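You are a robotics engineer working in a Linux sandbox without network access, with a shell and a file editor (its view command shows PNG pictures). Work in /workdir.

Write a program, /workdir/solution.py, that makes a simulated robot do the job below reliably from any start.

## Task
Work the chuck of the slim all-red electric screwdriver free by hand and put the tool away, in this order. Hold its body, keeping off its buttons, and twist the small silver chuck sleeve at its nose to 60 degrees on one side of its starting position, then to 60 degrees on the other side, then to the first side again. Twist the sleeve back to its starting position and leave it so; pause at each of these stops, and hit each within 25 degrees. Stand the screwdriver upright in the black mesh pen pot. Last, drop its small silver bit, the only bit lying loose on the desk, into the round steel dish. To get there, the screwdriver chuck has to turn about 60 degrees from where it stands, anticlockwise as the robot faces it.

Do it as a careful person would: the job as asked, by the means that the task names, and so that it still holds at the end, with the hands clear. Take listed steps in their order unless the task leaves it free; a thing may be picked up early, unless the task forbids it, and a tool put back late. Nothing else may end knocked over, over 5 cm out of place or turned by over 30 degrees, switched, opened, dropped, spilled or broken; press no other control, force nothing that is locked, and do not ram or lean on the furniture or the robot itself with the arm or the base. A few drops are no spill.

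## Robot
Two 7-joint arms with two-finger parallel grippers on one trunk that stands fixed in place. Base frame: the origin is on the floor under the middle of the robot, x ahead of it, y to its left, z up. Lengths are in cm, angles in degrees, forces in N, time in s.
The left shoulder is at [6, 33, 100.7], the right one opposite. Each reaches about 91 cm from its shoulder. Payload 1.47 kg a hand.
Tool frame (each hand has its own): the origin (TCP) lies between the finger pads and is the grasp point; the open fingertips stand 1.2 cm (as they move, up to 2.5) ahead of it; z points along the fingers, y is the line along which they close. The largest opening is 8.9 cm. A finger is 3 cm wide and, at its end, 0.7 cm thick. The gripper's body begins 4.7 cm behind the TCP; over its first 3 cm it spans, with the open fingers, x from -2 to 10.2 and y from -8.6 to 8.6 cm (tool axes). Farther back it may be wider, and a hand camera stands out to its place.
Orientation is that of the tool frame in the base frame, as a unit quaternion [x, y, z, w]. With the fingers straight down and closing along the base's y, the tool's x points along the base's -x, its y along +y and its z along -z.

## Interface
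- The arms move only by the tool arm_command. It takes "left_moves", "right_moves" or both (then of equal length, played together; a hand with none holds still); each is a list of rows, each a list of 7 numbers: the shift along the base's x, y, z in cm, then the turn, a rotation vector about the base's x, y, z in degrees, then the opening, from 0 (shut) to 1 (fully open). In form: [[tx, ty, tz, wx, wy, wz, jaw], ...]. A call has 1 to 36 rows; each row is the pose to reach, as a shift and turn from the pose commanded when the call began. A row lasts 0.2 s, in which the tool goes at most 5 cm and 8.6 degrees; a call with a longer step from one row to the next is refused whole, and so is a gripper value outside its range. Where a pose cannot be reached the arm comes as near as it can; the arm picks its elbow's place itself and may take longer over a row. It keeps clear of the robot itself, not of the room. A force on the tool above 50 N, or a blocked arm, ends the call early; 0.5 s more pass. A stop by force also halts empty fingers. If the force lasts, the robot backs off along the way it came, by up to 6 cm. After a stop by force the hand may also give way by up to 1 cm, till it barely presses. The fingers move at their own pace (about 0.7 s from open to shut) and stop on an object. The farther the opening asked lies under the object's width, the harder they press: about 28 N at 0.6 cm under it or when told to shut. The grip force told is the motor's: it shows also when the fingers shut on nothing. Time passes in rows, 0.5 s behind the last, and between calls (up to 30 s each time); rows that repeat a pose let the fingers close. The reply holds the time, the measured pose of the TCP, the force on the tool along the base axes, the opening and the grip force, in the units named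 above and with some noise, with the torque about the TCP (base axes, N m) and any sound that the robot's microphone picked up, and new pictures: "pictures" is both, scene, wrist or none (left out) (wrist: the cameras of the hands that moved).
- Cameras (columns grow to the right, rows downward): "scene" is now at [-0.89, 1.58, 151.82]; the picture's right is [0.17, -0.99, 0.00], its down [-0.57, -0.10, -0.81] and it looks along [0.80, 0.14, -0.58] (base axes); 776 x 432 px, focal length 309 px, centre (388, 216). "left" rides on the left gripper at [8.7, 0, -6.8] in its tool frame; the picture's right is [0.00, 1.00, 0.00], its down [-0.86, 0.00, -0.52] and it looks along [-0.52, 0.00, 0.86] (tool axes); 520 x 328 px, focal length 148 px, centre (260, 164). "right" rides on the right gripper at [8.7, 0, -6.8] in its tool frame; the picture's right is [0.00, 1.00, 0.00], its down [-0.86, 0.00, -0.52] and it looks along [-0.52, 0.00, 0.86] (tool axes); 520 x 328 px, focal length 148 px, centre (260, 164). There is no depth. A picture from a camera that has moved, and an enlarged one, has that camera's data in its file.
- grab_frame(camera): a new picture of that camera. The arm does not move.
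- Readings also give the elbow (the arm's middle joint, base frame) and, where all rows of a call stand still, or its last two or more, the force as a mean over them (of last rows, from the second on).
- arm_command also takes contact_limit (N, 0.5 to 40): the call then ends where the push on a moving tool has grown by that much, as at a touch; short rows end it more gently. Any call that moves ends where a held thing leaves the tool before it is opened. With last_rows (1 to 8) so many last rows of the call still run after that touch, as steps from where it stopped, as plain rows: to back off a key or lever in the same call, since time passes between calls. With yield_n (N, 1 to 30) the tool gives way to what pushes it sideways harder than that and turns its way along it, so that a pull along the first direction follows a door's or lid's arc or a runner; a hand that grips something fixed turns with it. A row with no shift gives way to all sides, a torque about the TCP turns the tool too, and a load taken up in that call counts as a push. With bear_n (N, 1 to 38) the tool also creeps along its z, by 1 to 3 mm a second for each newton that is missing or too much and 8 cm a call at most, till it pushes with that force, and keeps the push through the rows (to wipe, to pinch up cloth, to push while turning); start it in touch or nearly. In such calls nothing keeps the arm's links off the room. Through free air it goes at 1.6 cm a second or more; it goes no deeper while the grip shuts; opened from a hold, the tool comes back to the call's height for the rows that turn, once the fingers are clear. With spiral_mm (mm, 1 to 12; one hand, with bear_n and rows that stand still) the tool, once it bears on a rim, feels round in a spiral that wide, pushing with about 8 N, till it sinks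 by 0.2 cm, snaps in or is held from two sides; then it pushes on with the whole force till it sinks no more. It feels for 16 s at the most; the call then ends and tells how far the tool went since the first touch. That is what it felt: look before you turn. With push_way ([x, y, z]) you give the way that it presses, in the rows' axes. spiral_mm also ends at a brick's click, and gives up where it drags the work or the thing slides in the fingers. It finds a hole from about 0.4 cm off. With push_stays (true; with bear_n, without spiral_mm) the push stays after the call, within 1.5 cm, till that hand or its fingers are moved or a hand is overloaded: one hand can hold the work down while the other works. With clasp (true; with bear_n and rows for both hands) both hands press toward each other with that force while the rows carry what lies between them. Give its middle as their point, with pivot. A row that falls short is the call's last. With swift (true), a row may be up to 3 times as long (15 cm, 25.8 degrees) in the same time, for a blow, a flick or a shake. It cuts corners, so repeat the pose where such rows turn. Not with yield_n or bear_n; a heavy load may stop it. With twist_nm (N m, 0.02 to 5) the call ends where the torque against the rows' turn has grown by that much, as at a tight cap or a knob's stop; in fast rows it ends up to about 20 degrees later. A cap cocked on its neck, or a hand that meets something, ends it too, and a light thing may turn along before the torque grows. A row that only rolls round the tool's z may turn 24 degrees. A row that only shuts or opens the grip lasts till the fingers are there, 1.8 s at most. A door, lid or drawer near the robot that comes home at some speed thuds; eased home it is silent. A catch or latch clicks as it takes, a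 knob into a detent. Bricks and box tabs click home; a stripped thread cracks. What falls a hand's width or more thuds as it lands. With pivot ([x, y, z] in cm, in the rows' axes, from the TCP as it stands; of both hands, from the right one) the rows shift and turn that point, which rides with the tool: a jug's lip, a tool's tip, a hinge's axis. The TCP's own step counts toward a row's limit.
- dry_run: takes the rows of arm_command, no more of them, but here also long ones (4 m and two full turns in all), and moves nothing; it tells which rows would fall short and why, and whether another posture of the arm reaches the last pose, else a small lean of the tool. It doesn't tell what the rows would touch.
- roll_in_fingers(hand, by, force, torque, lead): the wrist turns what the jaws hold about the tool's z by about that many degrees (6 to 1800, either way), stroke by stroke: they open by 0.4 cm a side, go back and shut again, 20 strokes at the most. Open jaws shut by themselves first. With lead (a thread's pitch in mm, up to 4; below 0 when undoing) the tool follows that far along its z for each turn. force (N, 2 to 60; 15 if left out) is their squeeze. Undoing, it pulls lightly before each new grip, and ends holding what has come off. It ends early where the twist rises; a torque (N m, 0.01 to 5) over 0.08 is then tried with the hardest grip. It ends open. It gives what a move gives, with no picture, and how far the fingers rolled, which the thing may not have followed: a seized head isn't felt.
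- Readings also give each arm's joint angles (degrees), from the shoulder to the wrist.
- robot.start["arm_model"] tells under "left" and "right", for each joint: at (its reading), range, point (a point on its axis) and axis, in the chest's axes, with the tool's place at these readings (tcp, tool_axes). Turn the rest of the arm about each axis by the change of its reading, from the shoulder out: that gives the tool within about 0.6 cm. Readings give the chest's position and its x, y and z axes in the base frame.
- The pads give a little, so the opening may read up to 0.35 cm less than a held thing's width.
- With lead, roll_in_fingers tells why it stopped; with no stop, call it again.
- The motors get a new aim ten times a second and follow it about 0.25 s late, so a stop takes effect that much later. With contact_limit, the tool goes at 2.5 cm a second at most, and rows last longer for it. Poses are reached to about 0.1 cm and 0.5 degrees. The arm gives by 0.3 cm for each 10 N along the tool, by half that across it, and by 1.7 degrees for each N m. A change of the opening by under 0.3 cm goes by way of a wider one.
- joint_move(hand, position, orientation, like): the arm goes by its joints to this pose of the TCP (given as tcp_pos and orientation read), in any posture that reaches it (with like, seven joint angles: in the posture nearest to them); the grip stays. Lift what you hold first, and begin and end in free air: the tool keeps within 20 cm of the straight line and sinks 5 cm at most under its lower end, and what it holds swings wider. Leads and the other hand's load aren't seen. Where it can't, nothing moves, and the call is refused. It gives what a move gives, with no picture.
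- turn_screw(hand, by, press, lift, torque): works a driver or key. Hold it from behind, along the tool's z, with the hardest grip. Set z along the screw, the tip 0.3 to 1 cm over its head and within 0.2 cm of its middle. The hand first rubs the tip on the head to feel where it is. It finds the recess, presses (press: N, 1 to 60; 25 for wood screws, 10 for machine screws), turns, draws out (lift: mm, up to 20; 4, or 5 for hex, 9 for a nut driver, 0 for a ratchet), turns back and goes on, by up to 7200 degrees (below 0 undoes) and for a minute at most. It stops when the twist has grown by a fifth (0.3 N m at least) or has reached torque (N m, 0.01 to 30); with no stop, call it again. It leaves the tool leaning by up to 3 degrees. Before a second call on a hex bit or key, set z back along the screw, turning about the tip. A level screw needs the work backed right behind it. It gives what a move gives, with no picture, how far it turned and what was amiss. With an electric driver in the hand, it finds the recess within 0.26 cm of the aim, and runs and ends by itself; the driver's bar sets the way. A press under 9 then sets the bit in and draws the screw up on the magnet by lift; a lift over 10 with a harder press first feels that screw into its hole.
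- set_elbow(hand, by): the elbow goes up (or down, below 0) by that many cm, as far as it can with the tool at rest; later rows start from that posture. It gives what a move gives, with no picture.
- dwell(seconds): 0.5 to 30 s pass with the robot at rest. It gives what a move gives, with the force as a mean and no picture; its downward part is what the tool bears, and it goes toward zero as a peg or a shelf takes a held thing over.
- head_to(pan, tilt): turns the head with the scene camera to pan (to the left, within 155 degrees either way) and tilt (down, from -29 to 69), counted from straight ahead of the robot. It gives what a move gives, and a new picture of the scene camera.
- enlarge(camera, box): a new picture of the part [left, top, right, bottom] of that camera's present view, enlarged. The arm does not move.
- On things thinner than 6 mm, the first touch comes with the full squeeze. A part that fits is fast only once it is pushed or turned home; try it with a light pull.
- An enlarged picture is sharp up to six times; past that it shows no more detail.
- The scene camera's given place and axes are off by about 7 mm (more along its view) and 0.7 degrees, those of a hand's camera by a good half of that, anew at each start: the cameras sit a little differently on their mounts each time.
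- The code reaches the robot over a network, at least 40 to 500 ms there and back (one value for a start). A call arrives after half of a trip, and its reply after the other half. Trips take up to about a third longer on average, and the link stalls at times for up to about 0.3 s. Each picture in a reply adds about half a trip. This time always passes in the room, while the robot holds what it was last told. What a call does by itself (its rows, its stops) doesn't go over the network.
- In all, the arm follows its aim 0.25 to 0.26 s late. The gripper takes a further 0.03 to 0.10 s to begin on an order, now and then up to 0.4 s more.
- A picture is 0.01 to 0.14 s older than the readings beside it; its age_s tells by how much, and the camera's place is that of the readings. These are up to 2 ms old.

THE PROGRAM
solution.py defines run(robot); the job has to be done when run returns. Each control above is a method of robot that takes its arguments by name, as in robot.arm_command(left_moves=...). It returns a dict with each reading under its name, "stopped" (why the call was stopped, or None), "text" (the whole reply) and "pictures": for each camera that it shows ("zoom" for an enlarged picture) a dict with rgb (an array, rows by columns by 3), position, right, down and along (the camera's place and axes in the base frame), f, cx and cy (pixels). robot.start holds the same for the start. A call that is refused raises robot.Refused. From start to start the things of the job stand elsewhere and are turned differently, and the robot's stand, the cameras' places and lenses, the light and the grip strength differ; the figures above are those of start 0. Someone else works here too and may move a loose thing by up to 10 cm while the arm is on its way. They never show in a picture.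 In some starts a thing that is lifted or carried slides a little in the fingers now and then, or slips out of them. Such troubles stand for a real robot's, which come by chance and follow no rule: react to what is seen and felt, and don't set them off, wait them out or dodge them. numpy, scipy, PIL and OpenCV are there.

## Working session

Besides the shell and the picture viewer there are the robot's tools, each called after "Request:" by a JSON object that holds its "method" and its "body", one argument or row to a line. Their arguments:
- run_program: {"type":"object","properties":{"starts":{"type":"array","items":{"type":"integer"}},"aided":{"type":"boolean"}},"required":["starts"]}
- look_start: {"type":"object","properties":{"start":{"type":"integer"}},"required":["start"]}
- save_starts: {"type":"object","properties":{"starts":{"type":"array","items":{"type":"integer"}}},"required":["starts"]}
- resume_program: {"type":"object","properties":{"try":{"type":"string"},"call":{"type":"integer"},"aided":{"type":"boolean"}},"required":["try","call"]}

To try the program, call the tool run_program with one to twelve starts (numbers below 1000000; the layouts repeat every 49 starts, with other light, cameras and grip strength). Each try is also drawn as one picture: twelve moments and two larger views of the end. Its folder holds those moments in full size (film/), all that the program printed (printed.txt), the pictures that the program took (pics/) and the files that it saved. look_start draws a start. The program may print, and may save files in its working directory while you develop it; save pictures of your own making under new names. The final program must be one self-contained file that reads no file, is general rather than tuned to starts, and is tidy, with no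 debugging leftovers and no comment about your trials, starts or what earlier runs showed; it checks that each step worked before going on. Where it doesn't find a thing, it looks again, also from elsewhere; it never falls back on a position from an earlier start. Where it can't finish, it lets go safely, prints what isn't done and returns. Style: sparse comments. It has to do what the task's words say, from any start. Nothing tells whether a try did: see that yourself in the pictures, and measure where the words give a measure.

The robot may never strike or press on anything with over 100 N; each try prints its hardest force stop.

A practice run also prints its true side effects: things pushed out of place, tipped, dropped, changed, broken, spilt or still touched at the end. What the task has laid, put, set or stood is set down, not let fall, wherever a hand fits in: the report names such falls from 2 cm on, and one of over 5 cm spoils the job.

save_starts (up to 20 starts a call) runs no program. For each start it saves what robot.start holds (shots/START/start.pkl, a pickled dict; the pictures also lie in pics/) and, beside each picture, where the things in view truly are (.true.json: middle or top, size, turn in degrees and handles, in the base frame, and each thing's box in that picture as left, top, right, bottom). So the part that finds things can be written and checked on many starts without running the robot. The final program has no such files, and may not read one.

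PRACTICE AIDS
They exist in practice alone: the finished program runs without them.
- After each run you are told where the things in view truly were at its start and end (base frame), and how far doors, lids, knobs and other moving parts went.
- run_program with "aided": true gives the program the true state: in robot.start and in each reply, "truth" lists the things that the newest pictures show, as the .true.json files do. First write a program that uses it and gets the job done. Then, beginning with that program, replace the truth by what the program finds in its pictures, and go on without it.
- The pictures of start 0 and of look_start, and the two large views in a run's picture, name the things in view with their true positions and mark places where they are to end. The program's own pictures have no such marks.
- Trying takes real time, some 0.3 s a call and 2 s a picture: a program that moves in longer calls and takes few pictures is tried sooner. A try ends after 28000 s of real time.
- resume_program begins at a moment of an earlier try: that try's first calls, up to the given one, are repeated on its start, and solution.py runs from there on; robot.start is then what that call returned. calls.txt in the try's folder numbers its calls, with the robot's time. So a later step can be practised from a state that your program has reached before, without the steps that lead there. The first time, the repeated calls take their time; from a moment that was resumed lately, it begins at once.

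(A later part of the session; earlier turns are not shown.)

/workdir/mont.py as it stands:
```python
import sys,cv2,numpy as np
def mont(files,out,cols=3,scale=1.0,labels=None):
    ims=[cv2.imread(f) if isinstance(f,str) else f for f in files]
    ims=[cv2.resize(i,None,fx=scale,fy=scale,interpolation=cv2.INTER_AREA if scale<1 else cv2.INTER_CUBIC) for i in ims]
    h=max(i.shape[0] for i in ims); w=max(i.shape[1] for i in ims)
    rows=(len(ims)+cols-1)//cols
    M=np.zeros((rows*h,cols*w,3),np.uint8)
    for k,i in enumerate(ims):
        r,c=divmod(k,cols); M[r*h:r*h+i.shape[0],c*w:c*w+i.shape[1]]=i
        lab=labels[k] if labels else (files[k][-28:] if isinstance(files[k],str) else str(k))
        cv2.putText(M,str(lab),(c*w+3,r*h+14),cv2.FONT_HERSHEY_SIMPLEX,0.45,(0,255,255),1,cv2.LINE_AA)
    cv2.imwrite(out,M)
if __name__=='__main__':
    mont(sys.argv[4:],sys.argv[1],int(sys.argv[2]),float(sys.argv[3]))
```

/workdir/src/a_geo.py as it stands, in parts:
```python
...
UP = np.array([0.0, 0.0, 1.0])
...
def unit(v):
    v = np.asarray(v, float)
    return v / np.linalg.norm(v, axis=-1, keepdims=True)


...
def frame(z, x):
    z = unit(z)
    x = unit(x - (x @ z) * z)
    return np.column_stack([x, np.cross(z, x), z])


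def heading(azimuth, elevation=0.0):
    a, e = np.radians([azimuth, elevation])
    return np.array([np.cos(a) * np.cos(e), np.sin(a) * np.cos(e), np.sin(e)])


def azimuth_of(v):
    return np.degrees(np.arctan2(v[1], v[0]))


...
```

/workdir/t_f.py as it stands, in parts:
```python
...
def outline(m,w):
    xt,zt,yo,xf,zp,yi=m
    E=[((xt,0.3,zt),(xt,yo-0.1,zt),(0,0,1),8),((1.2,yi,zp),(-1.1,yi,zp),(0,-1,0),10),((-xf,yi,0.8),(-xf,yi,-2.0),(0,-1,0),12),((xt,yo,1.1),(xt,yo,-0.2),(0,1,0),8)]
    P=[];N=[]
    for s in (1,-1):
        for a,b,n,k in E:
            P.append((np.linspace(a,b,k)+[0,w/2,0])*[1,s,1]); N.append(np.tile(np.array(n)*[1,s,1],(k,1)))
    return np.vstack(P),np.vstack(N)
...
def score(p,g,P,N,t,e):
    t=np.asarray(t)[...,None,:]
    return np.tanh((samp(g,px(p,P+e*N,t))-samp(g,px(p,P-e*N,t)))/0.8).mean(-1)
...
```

```bash
cd /workdir; cat > src/b_see.py <<'E'


# Sizes of the things, in cm. Along the screwdriver, 0 is the middle of its red body and + its nose.
BODY_END, BODY_RADIUS, CHUCK_END, CHUCK_WIDTH, BUTTONS_FROM = 8.2, 0.9, 9.2, 0.8, 3.75
BODY_PROFILE = ((-8.2, 0.68), (-7.95, 0.89), (6.9, 0.89), (7.95, 0.8), (8.2, 0.56))
POT_RADIUS, POT_HEIGHT, POT_FLOOR = 4.0, 9.8, 0.4
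DISH_RADIUS, DISH_HEIGHT, DISH_FLOOR = 7.4, 4.2, 1.4
BIT_LENGTH, BIT_WIDTH = 2.8, 0.42


class View:
    """A picture with its camera."""

    def __init__(self, picture, position=None, axes=None):
        self.rgb = np.asarray(picture["rgb"])[..., :3].astype(np.float32)
        self.pos = np.array(picture["position"] if position is None else position, float)
        self.axes = np.array([picture[k] for k in ("right", "down", "along")]) if axes is None else axes
        self.f = picture["f"]
        self.centre = np.array([picture["cx"], picture["cy"]]) - 0.5
        self.size = np.array(self.rgb.shape[1::-1])
        self.light = np.log(self.rgb.mean(2) + 10)

    def pixel(self, points):
        d = (np.asarray(points) - self.pos) @ self.axes.T
        return self.centre + self.f * d[..., :2] / np.maximum(d[..., 2:], 1e-3)

    def sees(self, points, border=0):
        uv = self.pixel(points)
        return ((uv >= border) & (uv <= self.size - 1 - border)).all(-1)

    def rays(self, uv):
        xy = (np.asarray(uv, float) - self.centre) / self.f
        return unit(xy @ self.axes[:2] + self.axes[2])

    def on_plane(self, uv, z):
        rays = self.rays(uv)
        return self.pos + rays * (z - self.pos[2]) / np.minimum(rays[..., 2:], -1e-3)

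    def scale(self, point):
        """Pixels per cm at a point."""
        return self.f / max((point - self.pos) @ self.axes[2], 1e-3)

    def sample(self, image, points):
        uv = self.pixel(points)
        return ndimage.map_coordinates(image, [uv[..., 1], uv[..., 0]], order=1, mode="nearest")

    def plan(self, image, grid, z):
        """The image as seen from straight above on the level z, and where that is in view."""
        points = grid.points(z)
        uv = self.pixel(points).astype(np.float32)
        blur = 0.35 * grid.step * self.scale(points.mean((0, 1)))
        if blur > 0.5:
            image = cv2.GaussianBlur(image, (0, 0), min(blur, 3))
        return cv2.remap(image, uv[..., 0], uv[..., 1], cv2.INTER_LINEAR, None, cv2.BORDER_REPLICATE), self.sees(points)


class Grid:
    """A raster on the desk; rows run along x, columns along y."""

    def __init__(self, low, high, step):
        self.step = step
        self.x, self.y = (np.arange(low[i], high[i] + step, step) for i in (0, 1))

    @classmethod
    def around(cls, point, reach, step):
        return cls(np.asarray(point)[:2] - reach, np.asarray(point)[:2] + reach, step)

    def points(self, z):
        return np.stack([*np.meshgrid(self.x, self.y, indexing="ij"), np.full((len(self.x), len(self.y)), z)], -1)

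    def lookup(self, image, points):
        at = [(points[..., 0] - self.x[0]) / self.step, (points[..., 1] - self.y[0]) / self.step]
        return ndimage.map_coordinates(image, at, order=1)


def refine(cost, start, step):
    start = np.asarray(start, float)
    simplex = start + np.vstack([np.zeros(len(start)), np.eye(len(start)) * step])
    found = optimize.minimize(cost, start, method="Nelder-Mead", options=dict(initial_simplex=simplex, xatol=0.005, fatol=1e-4))
    return found.x, found.fun


def mount_shift(view, tcp, tool, width):
    """How far a hand camera sits from its given place (tool axes), judged by the open fingers' outline."""
    edges = (((1.5, 0.3, 1.18), (1.5, 0.78, 1.18), (0, 0, 1), 8), ((1.2, 0.085, 1.155), (-1.1, 0.085, 1.155), (0, -1, 0), 10),
             ((-1.47, 0.085, 0.8), (-1.47, 0.085, -2.0), (0, -1, 0), 12), ((1.5, 0.88, 1.1), (1.5, 0.88, -0.2), (0, 1, 0), 8))
    points = np.vstack([(np.linspace(a, b, n) + [0, width / 2, 0]) * [1, s, 1] for s in (1, -1) for a, b, _, n in edges])
    normals = np.vstack([np.tile(np.multiply(out, [1, s, 1]), (n, 1)) for s in (1, -1) for _, _, out, n in edges])
    image = cv2.GaussianBlur(np.log(view.rgb.max(2) + 12), (0, 0), 0.7)

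    def contrast(shift, gap):
        outer, inner = (view.sample(image, (points + g * normals - shift[..., None, :]) @ tool.T + tcp) for g in (gap, -gap))
        return np.tanh((outer - inner) / 0.8).mean(-1)

    steps = np.arange(-1.2, 1.21, 0.1)
    shifts = np.stack(np.meshgrid(steps, steps, steps * 1.4), -1).reshape(-1, 3)
    shift, cost = refine(lambda s: -contrast(s, 0.04), shifts[np.argmax(contrast(shifts, 0.12))], 0.06)
    return shift, -cost


class Driver:
    """Pose of the screwdriver: the middle of its body and the direction of its nose."""

    def __init__(self, middle, nose):
        self.middle, self.nose = np.array(middle, float), unit(nose)

    def at(self, along):
        return self.middle + np.multiply.outer(along, self.nose)

    def in_tool(self, pos, rot):
        return Driver((self.middle - pos) @ rot, self.nose @ rot)

    def in_room(self, pos, rot):
        return Driver(pos + rot @ self.middle, rot @ self.nose)

    def differs(self, other):
        ends = np.array([-BODY_END, BODY_END])
        return np.linalg.norm(self.at(ends) - other.at(ends), axis=1).max()

    def across(self):
        return frame(self.nose, np.eye(3)[np.argmin(np.abs(self.nose))])[:, :2].T

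    def surface(self, across):
        angle = np.linspace(0, 2 * np.pi, 28, endpoint=False)
        ring = np.column_stack([np.cos(angle), np.sin(angle)]) @ (across - np.outer(across @ self.nose, self.nose))
        return np.vstack([self.at(s) + r * unit(ring) for s, r in BODY_PROFILE])

    def passing(self, origin, rays):
        """Where along the axis each ray passes, and how far from it."""
        d, c = self.middle - origin, rays @ self.nose
        along = ((rays @ d) * c - d @ self.nose) / np.maximum(1 - c * c, 1e-6)
        return along, np.linalg.norm(np.cross(self.at(along) - origin, rays), axis=-1)


def red_mask(view):
    r, g, b = cv2.GaussianBlur(view.rgb, (0, 0), 0.6).transpose(2, 0, 1)
    strong = ((r - g) / (r + g + 20) > 0.45) & (b - g > 0.05 * r + 2)
    weak = ((r - g) / (r + g + 20) > 0.3) & (b - g > 0.02 * r)
    return (weak & (cv2.dilate(strong.astype(np.uint8), np.ones((9, 9), np.uint8)) > 0)).astype(np.uint8)


def outline_gap(hull, uv):
    """Signed distance of pixels from a convex outline, positive outside."""
    edge = np.roll(hull, -1, 0) - hull
    normal = np.column_stack([edge[:, 1], -edge[:, 0]]) / (np.linalg.norm(edge, axis=1, keepdims=True) + 1e-9)
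    return (uv @ normal.T - (hull * normal).sum(1)).max(1)


def hull_of(uv):
    return uv[cv2.convexHull(uv.astype(np.float32), returnPoints=False)[:, 0]]


def red_outline(view, guess, reach, span):
    """Outline pixels of the red body near a guess, within a span of its length."""
    contours, _ = cv2.findContours(red_mask(view), cv2.RETR_EXTERNAL, cv2.CHAIN_APPROX_NONE)
    kept = []
    for contour in contours:
        uv = contour[:, 0].astype(float)
        along, gap = guess.passing(view.pos, view.rays(uv))
        near = (gap < BODY_RADIUS + reach) & (np.abs(along) < BODY_END + reach + 3)
        if len(uv) > 12 and near.mean() > 0.5:
            kept.append(uv[near])
    if not kept:
        return np.empty((0, 2))
    uv = np.vstack(kept)
    along, _ = guess.passing(view.pos, view.rays(uv))
    good = (outline_gap(hull_of(uv), uv) > -1.5) & (along > span[0]) & (along < span[1])
    uv = uv[good & ((uv > 1) & (uv < view.size - 2)).all(1)]
    return uv[:: max(1, len(uv) // 250)]


def fit_driver(sights, guess, lying=False, reach=1.5):
    """Fits the body to its outline in (view, span) pairs; None if it isn't there."""
    outlines = [red_outline(view, guess, reach, span) for view, span in sights]
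    if min(map(len, outlines)) < 25:
        return None
    across = guess.across()
    shifts = np.eye(3)[:2] if lying else np.eye(3)
    swings = np.cross(UP, guess.nose)[None] if lying else across

    def pose(v):
        return Driver(guess.middle + v[: len(shifts)] @ shifts, guess.nose + v[len(shifts):] @ swings / BODY_END)

    def misfit(v):
        surface = pose(v).surface(across)
        gaps = [(outline_gap(hull_of(view.pixel(surface)), uv) + 0.5) / view.scale(guess.middle) for (view, _), uv in zip(sights, outlines)]
        return np.concatenate([*gaps, 0.02 * v])

    v = np.zeros(len(shifts) + len(swings))
    for softness in (1.0, 0.2, 0.06):
        v = optimize.least_squares(misfit, v, loss="cauchy", f_scale=softness, max_nfev=25,
                                   jac=lambda v: optimize.approx_fprime(v, misfit, 0.01)).x
    coarsest = min(view.scale(guess.middle) for view, _ in sights)
    return pose(v) if np.percentile(np.abs(misfit(v)), 70) < 0.06 + 0.8 / coarsest else None


def chuck_contrast(view, driver):
    """How much more the place of the chuck stands out than the same place at the other end."""
    side = np.cross(UP, driver.nose)
    stands_out = []
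    for sign in (1, -1):
        axis = driver.at(sign * np.linspace(BODY_END + 0.45, CHUCK_END - 0.1, 4))[:, None]
        if not view.sees(axis).all():
            return 0.0
        grey = np.log(view.rgb[..., 1] + 10)
        chuck = view.sample(grey, axis + np.outer(np.linspace(-0.3, 0.3, 7), side))
        beside = view.sample(grey, axis + np.outer([-1.2, -0.8, 0.8, 1.2], side))
        stands_out.append(np.percentile(chuck, 80) - np.percentile(beside, 70))
    return stands_out[0] - stands_out[1]


def find_lying_driver(view, desk):
    """The screwdriver lying on the desk, wholly in view, or None."""
    mask = cv2.morphologyEx(red_mask(view), cv2.MORPH_CLOSE, np.ones((3, 3), np.uint8))
    count, labels, stats, _ = cv2.connectedComponentsWithStats(mask)
    for label in np.argsort(-stats[1:, cv2.CC_STAT_AREA])[:8] + 1:
        if stats[label, cv2.CC_STAT_AREA] < 25:
            break
        points = view.on_plane(np.argwhere(labels == label)[:, ::-1], desk + BODY_RADIUS)
        middle = points.mean(0)
        axes = np.linalg.svd(points - middle, full_matrices=False)[2]
        low, high = np.percentile((points - middle) @ axes.T, [0.3, 99.7], axis=0)
        length, width = (high - low)[:2]
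        if not (14.0 < length < 20.0 and 0.9 < width < 4.5 and np.hypot(*middle[:2]) < 120):
            continue
        guess = Driver(middle + axes[0] * (low[0] + high[0]) / 2, axes[0])
        driver = fit_driver([(view, (-99, 99))], guess, lying=True)
        if driver is not None:
            driver.certainty = chuck_contrast(view, driver)
            driver.nose *= 1 if driver.certainty >= 0 else -1
            driver.certainty = abs(driver.certainty)
            return driver
    return None


def circle(count):
    angle = np.linspace(0, 2 * np.pi, count, endpoint=False)
    return np.column_stack([np.cos(angle), np.sin(angle), np.zeros(count)])


def pot_score(view, places):
    """How well the two dark hoops of a pot show at these foot points."""
    ring, light = circle(40), view.light
    total = 0
    for height, weight in ((POT_HEIGHT - 0.35, 0.6), (0.4, 0.4)):
        middle = places[..., None, :] + height * UP
        hoop = middle + (POT_RADIUS - 0.08) * ring
        rays = unit(hoop - view.pos)
        normal = unit(np.cross(rays, np.cross(UP, ring)))
        half = 0.3 + 0.42 * np.abs(normal[..., 2:])
        on, a, b = (view.sample(light, hoop + k * half * normal) for k in (0, 1, -1))
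        dark = np.tanh((0.7 * np.minimum(a, b) + 0.3 * np.maximum(a, b) - on) / 0.3)
        total = total + weight * (dark * view.sees(hoop)).mean(-1)
    return total


def dish_score(view, places):
    """How well the edges of a dish's rim and floor show at these foot points."""
    ring, light = circle(48), view.light
    total = 0
    for height, radius, weight in ((DISH_HEIGHT - 0.05, DISH_RADIUS - 0.1, 0.65), (DISH_FLOOR, 6.2, 0.35)):
        edge = places[..., None, :] + height * UP + radius * ring
        on, a, b, c, d = (view.sample(light, edge + step) for step in
                          (0, 0.35 * ring, -0.35 * ring, 0.35 * np.cross(UP, ring), -0.35 * np.cross(UP, ring)))
        sharp = np.abs(a - on) + np.abs(b - on) - np.abs(c - on) - np.abs(d - on)
        total = total + weight * (np.tanh(sharp / 0.3) * view.sees(edge)).mean(-1)
    return total


def find_round(view, score, places):
    """The best of these foot points for a round thing, refined, with its score."""
    places = places[view.sees(places + 4 * UP)]
    if not len(places):
        return None, 0.0
    values = np.concatenate([score(view, part) for part in np.array_split(places, 1 + len(places) // 3000)])
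    found = [refine(lambda v: -score(view, np.array([*v, p[2]])), p[:2], 0.2) for p in places[np.argsort(-values)[:4]]]
    xy, cost = min(found, key=lambda f: f[1])
    return np.array([*xy, places[0, 2]]), -cost


def bar_kernel(angle, step, along, across):
    half = int(2.6 / step)
    x, y = np.mgrid[-half: half + 1, -half: half + 1] * step
    u, v = x * np.cos(angle) + y * np.sin(angle), y * np.cos(angle) - x * np.sin(angle)
    inside = [np.clip((size / 2 - np.abs(w - middle)) / step + 0.5, 0, 1) for w, (middle, size) in ((u, along), (v, across))]
    kernel = inside[0] * inside[1]
    return (kernel / kernel.sum()).astype(np.float32)


def find_bits(view, grid, level, count=4):
    """Short bright bars on the level, the likeliest first, as (score, middle, direction)."""
    light, seen = view.plan(view.light, grid, level + BIT_WIDTH / 2)
    coarse = cv2.resize(light, None, fx=0.25, fy=0.25, interpolation=cv2.INTER_AREA)
    ground = ndimage.median_filter(coarse, 2 * int(0.3 / grid.step) + 1)
    relief = light - cv2.resize(ground, light.shape[::-1], interpolation=cv2.INTER_LINEAR)
    bright = np.clip(relief, 0, None)
    marked = np.minimum(bright + 0.5 * np.clip(-relief, 0, None), 0.7)
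    angles = np.radians(np.arange(0, 180, 10))
    scores = []
    for angle in angles:
        def mean(image, along, across):
            return cv2.filter2D(image, -1, bar_kernel(angle, grid.step, along, across))
        bar = np.min([mean(marked, (u, 0.85), (0, BIT_WIDTH)) for u in (-0.85, 0, 0.85)], 0)
        beyond = np.max([mean(bright, (u, 0.7), (0, 0.7)) for u in (-2.1, 2.1)], 0)
        beside = np.max([mean(bright, (0, BIT_LENGTH), (v, 0.6)) for v in (-0.8, 0.8)], 0)
        scores.append(0.5 * bar + 0.5 * mean(np.minimum(bright, 0.7), (0, 2.6), (0, BIT_WIDTH)) - 1.5 * beyond - 2 * beside)
    best = np.max(scores, 0) * (cv2.erode(seen.astype(np.uint8), np.ones((3, 3), np.uint8), iterations=int(2 / grid.step)) > 0)
    points, found = grid.points(level + BIT_WIDTH / 2), []
    for _ in range(count):
        at = np.unravel_index(np.argmax(best), best.shape)
        angle = angles[np.argmax([s[at] for s in scores])]
        found.append((float(best[at]), points[at], heading(np.degrees(angle))))
        best[np.linalg.norm(points - points[at], axis=-1) < 2.5] = 0
    return found
E
cat > t_p.py <<'E'
import pickle,glob,time
exec(open('src/a_geo.py').read()+open('src/b_see.py').read())
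np.set_printoptions(precision=2,suppress=True,linewidth=200)
for f in sorted(glob.glob('runs/00[78]*/log.pkl')):
    log,truth=pickle.load(open(f,'rb')); print(f)
    T=lambda n:np.array(truth[n]['centre']) if n in truth else np.zeros(3)
    for tag,k,p,st in log:
        if tag not in('head','tile'): continue
        v=View(p); t=time.time()
        d=find_lying_driver(v,75); s=f'  {tag} '
        if d: s+=f"SD {d.middle-T('red electric screwdriver')} {(azimuth_of(d.nose)-truth['red electric screwdriver']['yaw']+180)%360-180:.1f} c{d.certainty:.2f}"
        P=Grid([15,-80],[90,70],0.5).points(75).reshape(-1,3)
        for n,sc in (('pen pot',pot_score),('steel parts dish',dish_score)):
            p_,c=find_round(v,sc,P); p2,c2=find_round(v,sc,P[np.linalg.norm(P-p_,axis=1)>10]); s+=f" | {n[-4:]} {(p_-T(n))[:2]} {c:.2f} ({c2:.2f})"
        if tag=='tile':
            c=v.on_plane(v.size/2,75); b=find_bits(v,Grid.around(c,40,0.1),75,3)
            s+=' | bit '+' '.join(f"{x[0]:.2f}{(x[1]-T('fitted cross bit'))[:2].round(0)}" for x in b)
        print(s,f'{time.time()-t:.1f}s')
E
python3 t_p.py
```

```text
runs/007_start12/log.pkl
  head SD [-0.24 -0.3   0.  ] -0.8 c1.25 |  pot [-0.85 -0.38] 0.47 (0.23) | dish [ 0.02 -1.17] 0.64 (0.38) 5.5s
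  tile SD [-0.32 -0.31 -0.  ] -0.6 c1.52 |  pot [ 8.19 40.71] 0.12 (0.12) | dish [ 0.29 -0.55] 0.85 (0.28) | bit 0.40[ 0. -0.] 0.35[11. 29.] 0.33[ 8. 28.] 4.9s
  tile SD [-0.33 -0.31 -0.  ] -0.6 c1.49 |  pot [-0.88 -0.28] 0.54 (0.13) | dish [ -6.49 -36.39] 0.28 (0.27) | bit 0.27[  2. -19.] 0.23[-10. -16.] 0.16[-13. -57.] 4.7s
runs/007_start13/log.pkl
  head SD [ 0.34 -0.45  0.  ] -0.0 c1.13 |  pot [ 0.49 -0.54] 0.43 (0.23) | dish [0.43 0.02] 0.84 (0.43) 4.4s
  tile SD [ 0.14 -0.29  0.  ] 0.2 c0.00 |  pot [10.04 52.5 ] 0.15 (0.14) | dish [0.49 0.07] 0.92 (0.26) | bit 0.31[ 0. -0.] 0.24[12. 16.] 0.21[18. 13.] 4.4s
  tile SD [ 0.24 -0.39  0.  ] 0.0 c1.26 |  pot [-5.38  1.45] 0.25 (0.13) | dish [-12.21 -24.71] 0.24 (0.22) | bit 0.30[ -1. -26.] 0.22[-11. -59.] 0.22[  1. -28.] 4.2s
runs/007_start47/log.pkl
  head SD [-1.16 -0.32  0.  ] 0.4 c1.38 |  pot [-1.07  0.23] 0.56 (0.30) | dish [-0.77  0.01] 0.71 (0.45) 2.9s
  tile SD [-1.08 -0.06 -0.  ] -179.6 c0.00 |  pot [40.94 17.41] 0.17 (0.18) | dish [-1.23  0.13] 0.85 (0.26) | bit 0.39[ 19. -16.] 0.34[ 22. -13.] 0.34[39.  4.] 4.5s
  tile SD [-1.07 -0.14 -0.  ] 0.1 c1.35 |  pot [-1.04  0.24] 0.58 (0.15) | dish [-31.19 -27.04] 0.27 (0.22) | bit 0.27[-1. -0.] 0.25[-35.  -3.] 0.23[-26. -11.] 4.0s
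runs/008_start1/log.pkl
  head SD [-0.91 -0.43 -0.  ] 0.5 c0.89 |  pot [-1.21 -0.54] 0.55 (0.22) | dish [-1.5  -0.41] 0.59 (0.44) 4.1s
  tile SD [-0.95 -0.45 -0.  ] 0.2 c0.00 |  pot [21.49 53.09] 0.28 (0.22) | dish [-0.89 -0.36] 0.81 (0.41) | bit 0.34[-1. -0.] 0.34[21. 63.] 0.31[26. -2.] 4.9s
  tile SD [-0.96 -0.48 -0.  ] 0.3 c0.82 |  pot [-1.13 -0.41] 0.62 (0.24) | dish [ 28.19 -35.93] 0.48 (0.34) | bit 0.36[-1. -0.] 0.31[26. -2.] 0.26[ 7. -6.] 5.0s
runs/008_start19/log.pkl
  head SD [-0.46  1.16 -0.  ] 0.6 c0.69 |  pot [-0.39  0.96] 0.59 (0.19) | dish [-0.48  0.93] 0.64 (0.36) 4.6s
  tile SD [-0.33  0.83 -0.  ] 0.8 c0.00 |  pot [ 7.74 66.1 ] 0.31 (0.22) | dish [-0.6  0.9] 0.79 (0.49) | bit 0.34[-0.  1.] 0.32[15. 22.] 0.30[21. 64.] 4.8s
  tile SD [-0.35  0.86 -0.  ] 0.8 c1.16 |  pot [-0.23  0.94] 0.54 (0.20) | dish [ 20.79 -26.42] 0.42 (0.33) | bit 0.34[ 54. -63.] 0.33[27. -0.] 0.31[25.  4.] 4.7s
runs/008_start20/log.pkl
  head SD [-2.65  0.27  0.  ] -0.3 c0.97 |  pot [-3.14  0.65] 0.66 (0.29) | dish [-1.68 -0.8 ] 0.64 (0.39) 4.7s
  tile  |  pot [13.8  62.86] 0.26 (0.20) | dish [-1.87 -0.74] 0.57 (0.48) | bit 0.34[48. 22.] 0.33[-2. -0.] 0.32[50. 30.] 4.9s
  tile SD [-2.85 -0.12 -0.  ] -0.5 c0.74 |  pot [-3.14  0.72] 0.73 (0.23) | dish [  23.56 -112.16] 0.35 (0.30) | bit 0.59[ 37. -85.] 0.29[ 19. -46.] 0.27[ 12. -11.] 5.3s
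runs/008_start21/log.pkl
  head SD [ 1.48  0.39 -0.  ] -0.7 c1.24 |  pot [1.14 0.19] 0.47 (0.21) | dish [0.89 0.38] 0.60 (0.40) 4.6s
  tile SD [ 1.58  0.43 -0.  ] -0.6 c1.12 |  pot [ 9.66 38.93] 0.18 (0.13) | dish [1.54 0.58] 0.77 (0.22) | bit 0.39[2. 0.] 0.32[16. 36.] 0.31[29. -0.] 4.8s
  tile SD [ 1.58  0.43 -0.  ] -0.6 c1.13 |  pot [1.34 0.28] 0.60 (0.20) | dish [ 23.77 -39.55] 0.37 (0.25) | bit 0.38[2. 0.] 0.29[ 9. -2.] 0.28[27.  4.] 4.8s
runs/008_start27/log.pkl
  head SD [ 1.43 -0.92 -0.  ] -0.5 c0.74 |  pot [ 1.02 -0.77] 0.38 (0.27) | dish [ 1.05 -1.1 ] 0.74 (0.35) 4.5s
  tile SD [ 1.38 -0.92 -0.  ] -0.7 c0.91 |  pot [24.13 47.14] 0.24 (0.22) | dish [ 1.1 -0.9] 0.79 (0.37) | bit 0.35[ 1. -1.] 0.32[27.  2.] 0.30[  7. -13.] 5.4s
  tile SD [ 1.37 -0.92 -0.  ] -0.6 c0.82 |  pot [ 1.03 -0.75] 0.57 (0.26) | dish [ 26.34 -20.64] 0.35 (0.32) | bit 0.35[ 25. -81.] 0.31[29. -2.] 0.31[  7. -13.] 5.5s
runs/008_start30/log.pkl
  head SD [-1.7   0.65 -0.  ] 0.5 c1.12 |  pot [-2.15  0.94] 0.71 (0.22) | dish [-1.96  0.1 ] 0.76 (0.47) 4.1s
  tile SD [-2.83  0.58 -0.  ] 0.4 c0.07 |  pot [20.23 49.64] 0.25 (0.21) | dish [24.45 -5.86] 0.44 (0.41) | bit 0.39[57. 33.] 0.37[53. 24.] 0.34[61. 28.] 4.4s
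  tile SD [-2.82  0.58 -0.  ] 0.4 c0.10 |  pot [-2.16  0.98] 0.77 (0.26) | dish [ 19.79 -92.08] 0.31 (0.31) | bit 0.34[ 14. -28.] 0.28[ 20. -26.] 0.21[ 20. -76.] 4.7s
runs/008_start33/log.pkl
  head SD [ 0.41  0.97 -0.  ] 0.7 c1.30 |  pot [0.05 0.63] 0.43 (0.24) | dish [0.52 0.89] 0.51 (0.34) 4.2s
  tile SD [ 0.38  0.94 -0.  ] 0.4 c1.22 |  pot [11.58 29.68] 0.14 (0.14) | dish [0.46 1.59] 0.69 (0.37) | bit 0.39[0. 1.] 0.33[15. 33.] 0.30[12. 37.] 4.6s
  tile SD [ 0.39  0.94 -0.  ] 0.3 c1.22 |  pot [0.06 0.62] 0.55 (0.17) | dish [ 19.37 -38.43] 0.40 (0.36) | bit 0.36[0. 1.] 0.32[28.  0.] 0.30[26.  5.] 5.0s
runs/008_start5/log.pkl
  head SD [ 1.86  0.68 -0.  ] 0.3 c1.20 |  pot [ 68.2  -32.89] 0.56 (0.18) | dish [1.93 0.78] 0.61 (0.34) 4.3s
  tile SD [ 1.75  0.6  -0.  ] -0.0 c1.72 |  pot [88.89 36.45] 0.27 (0.20) | dish [1.69 0.86] 0.78 (0.39) | bit 0.33[28. 20.] 0.33[2. 1.] 0.32[28. 16.] 4.9s
  tile SD [ 1.75  0.61 -0.  ] 0.1 c1.04 |  pot [ 68.33 -32.93] 0.52 (0.32) | dish [ 29.93 -30.77] 0.39 (0.32) | bit 0.31[2. 1.] 0.27[15. -4.] 0.26[ 6. -5.] 5.2s
runs/008_start9/log.pkl
  head SD [ 0.34  1.23 -0.  ] -0.1 c0.96 |  pot [0.06 1.12] 0.59 (0.28) | dish [-0.39  1.06] 0.61 (0.45) 4.2s
  tile SD [ 0.31  1.2  -0.  ] -0.3 c1.28 |  pot [22.89 60.08] 0.35 (0.26) | dish [0.09 1.37] 0.80 (0.43) | bit 0.32[26.  5.] 0.32[1. 1.] 0.31[52. 26.] 4.8s
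  tile SD [ 0.47  1.2  -0.  ] -0.3 c0.99 |  pot [0.19 1.07] 0.55 (0.27) | dish [  26.72 -100.11] 0.34 (0.32) | bit 0.34[ 13. -22.] 0.26[ 23. -78.] 0.23[ 24. -26.] 5.2s
```

```bash
cd /workdir; cat > t_p2.py <<'E'
import pickle,glob,time
exec(open('src/a_geo.py').read()+open('src/b_see.py').read())
from mont import mont
ims=[];lab=[]
for f in sorted(glob.glob('runs/00[78]*/log.pkl')):
    log,truth=pickle.load(open(f,'rb'))
    tag,k,p,st=[l for l in log if l[0]=='tile'][1]
    v=View(p); c=v.pixel(np.array(truth['red electric screwdriver']['centre'])).astype(int)
    im=np.clip(v.rgb[...,::-1]*1.3,0,255).astype(np.uint8); m=red_mask(v)
    im=cv2.resize(im,None,fx=2,fy=2,interpolation=cv2.INTER_CUBIC); m=cv2.resize(m,None,fx=2,fy=2,interpolation=cv2.INTER_NEAREST)
    cs,_=cv2.findContours(m,cv2.RETR_LIST,cv2.CHAIN_APPROX_NONE); cv2.drawContours(im,cs,-1,(0,255,0),1)
    im=cv2.copyMakeBorder(im,200,200,200,200,cv2.BORDER_CONSTANT); ims.append(im[2*c[1]:2*c[1]+400,2*c[0]:2*c[0]+400]); lab.append(f[5:-8])
mont(ims,'v/a.png',4,1,lab)
E
python3 t_p2.py
```

```text
(no output)
```

View /workdir/v/a.png

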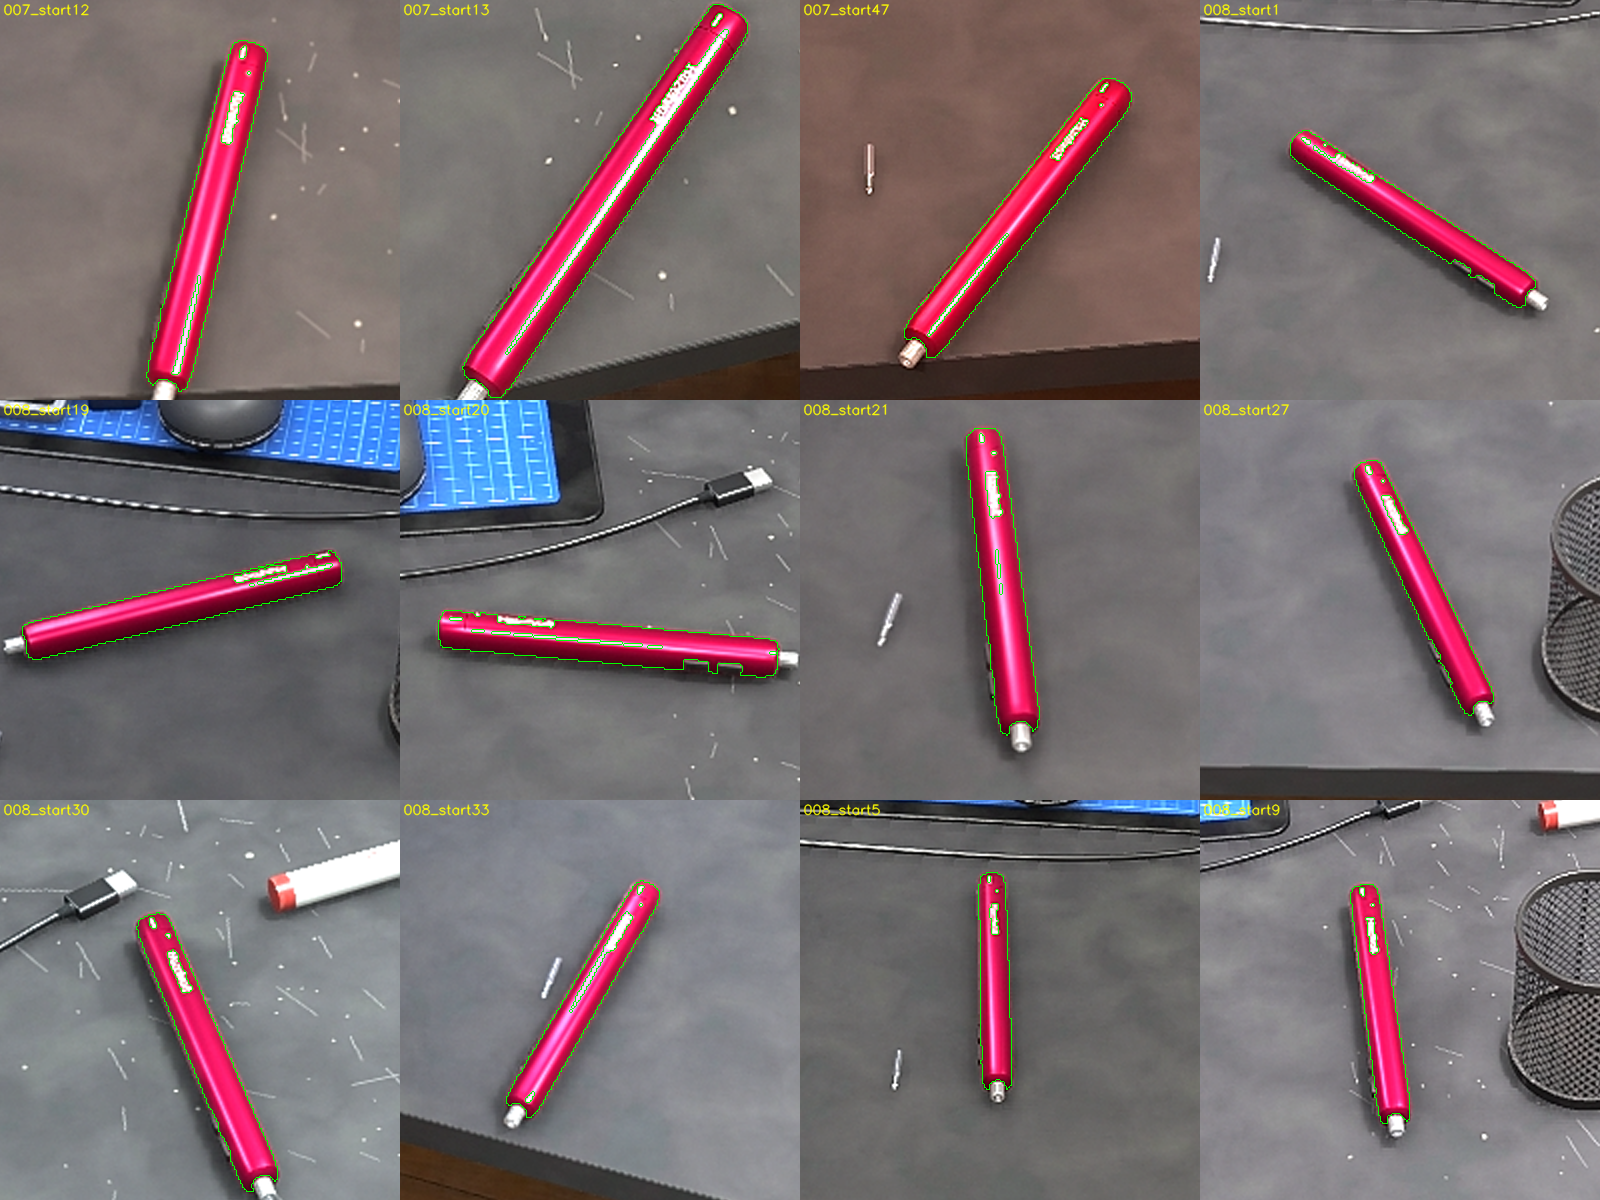

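```bash
cd /workdir; cat > t_p3.py <<'E'
import pickle,glob,time
exec(open('src/a_geo.py').read()+open('src/b_see.py').read())
log,truth=pickle.load(open('runs/008_start30/log.pkl','rb'))
tag,k,p,st=[l for l in log if l[0]=='tile'][1]
v=View(p); d=find_lying_driver(v,75); print(d.middle,d.nose)
uv=red_outline(v,d,1.5,(-99,99)); al,g=d.passing(v.pos,v.rays(uv)); print(len(uv),al.min(),al.max())
im=cv2.resize(p['rgb'][...,::-1],None,fx=4,fy=4,interpolation=cv2.INTER_CUBIC)
cv2.polylines(im,[(hull_of(v.pixel(d.surface(d.across())))*4+1.5).astype(np.int32)],True,(255,255,0))
for u in uv: cv2.circle(im,tuple((u*4+1.5).astype(int)),1,(0,255,0),-1)
c=(v.pixel(d.middle)*4).astype(int); cv2.imwrite('v/a.png',im[max(0,c[1]-360):c[1]+360,max(0,c[0]-250):c[0]+250])
E
python3 t_p3.py
```

```text
[ 60.5761738  -17.92296529  75.9       ] [-9.99145044e-01 -4.13422517e-02 -4.97340599e-28]
281 -8.783332653895341 7.876483394722095
```

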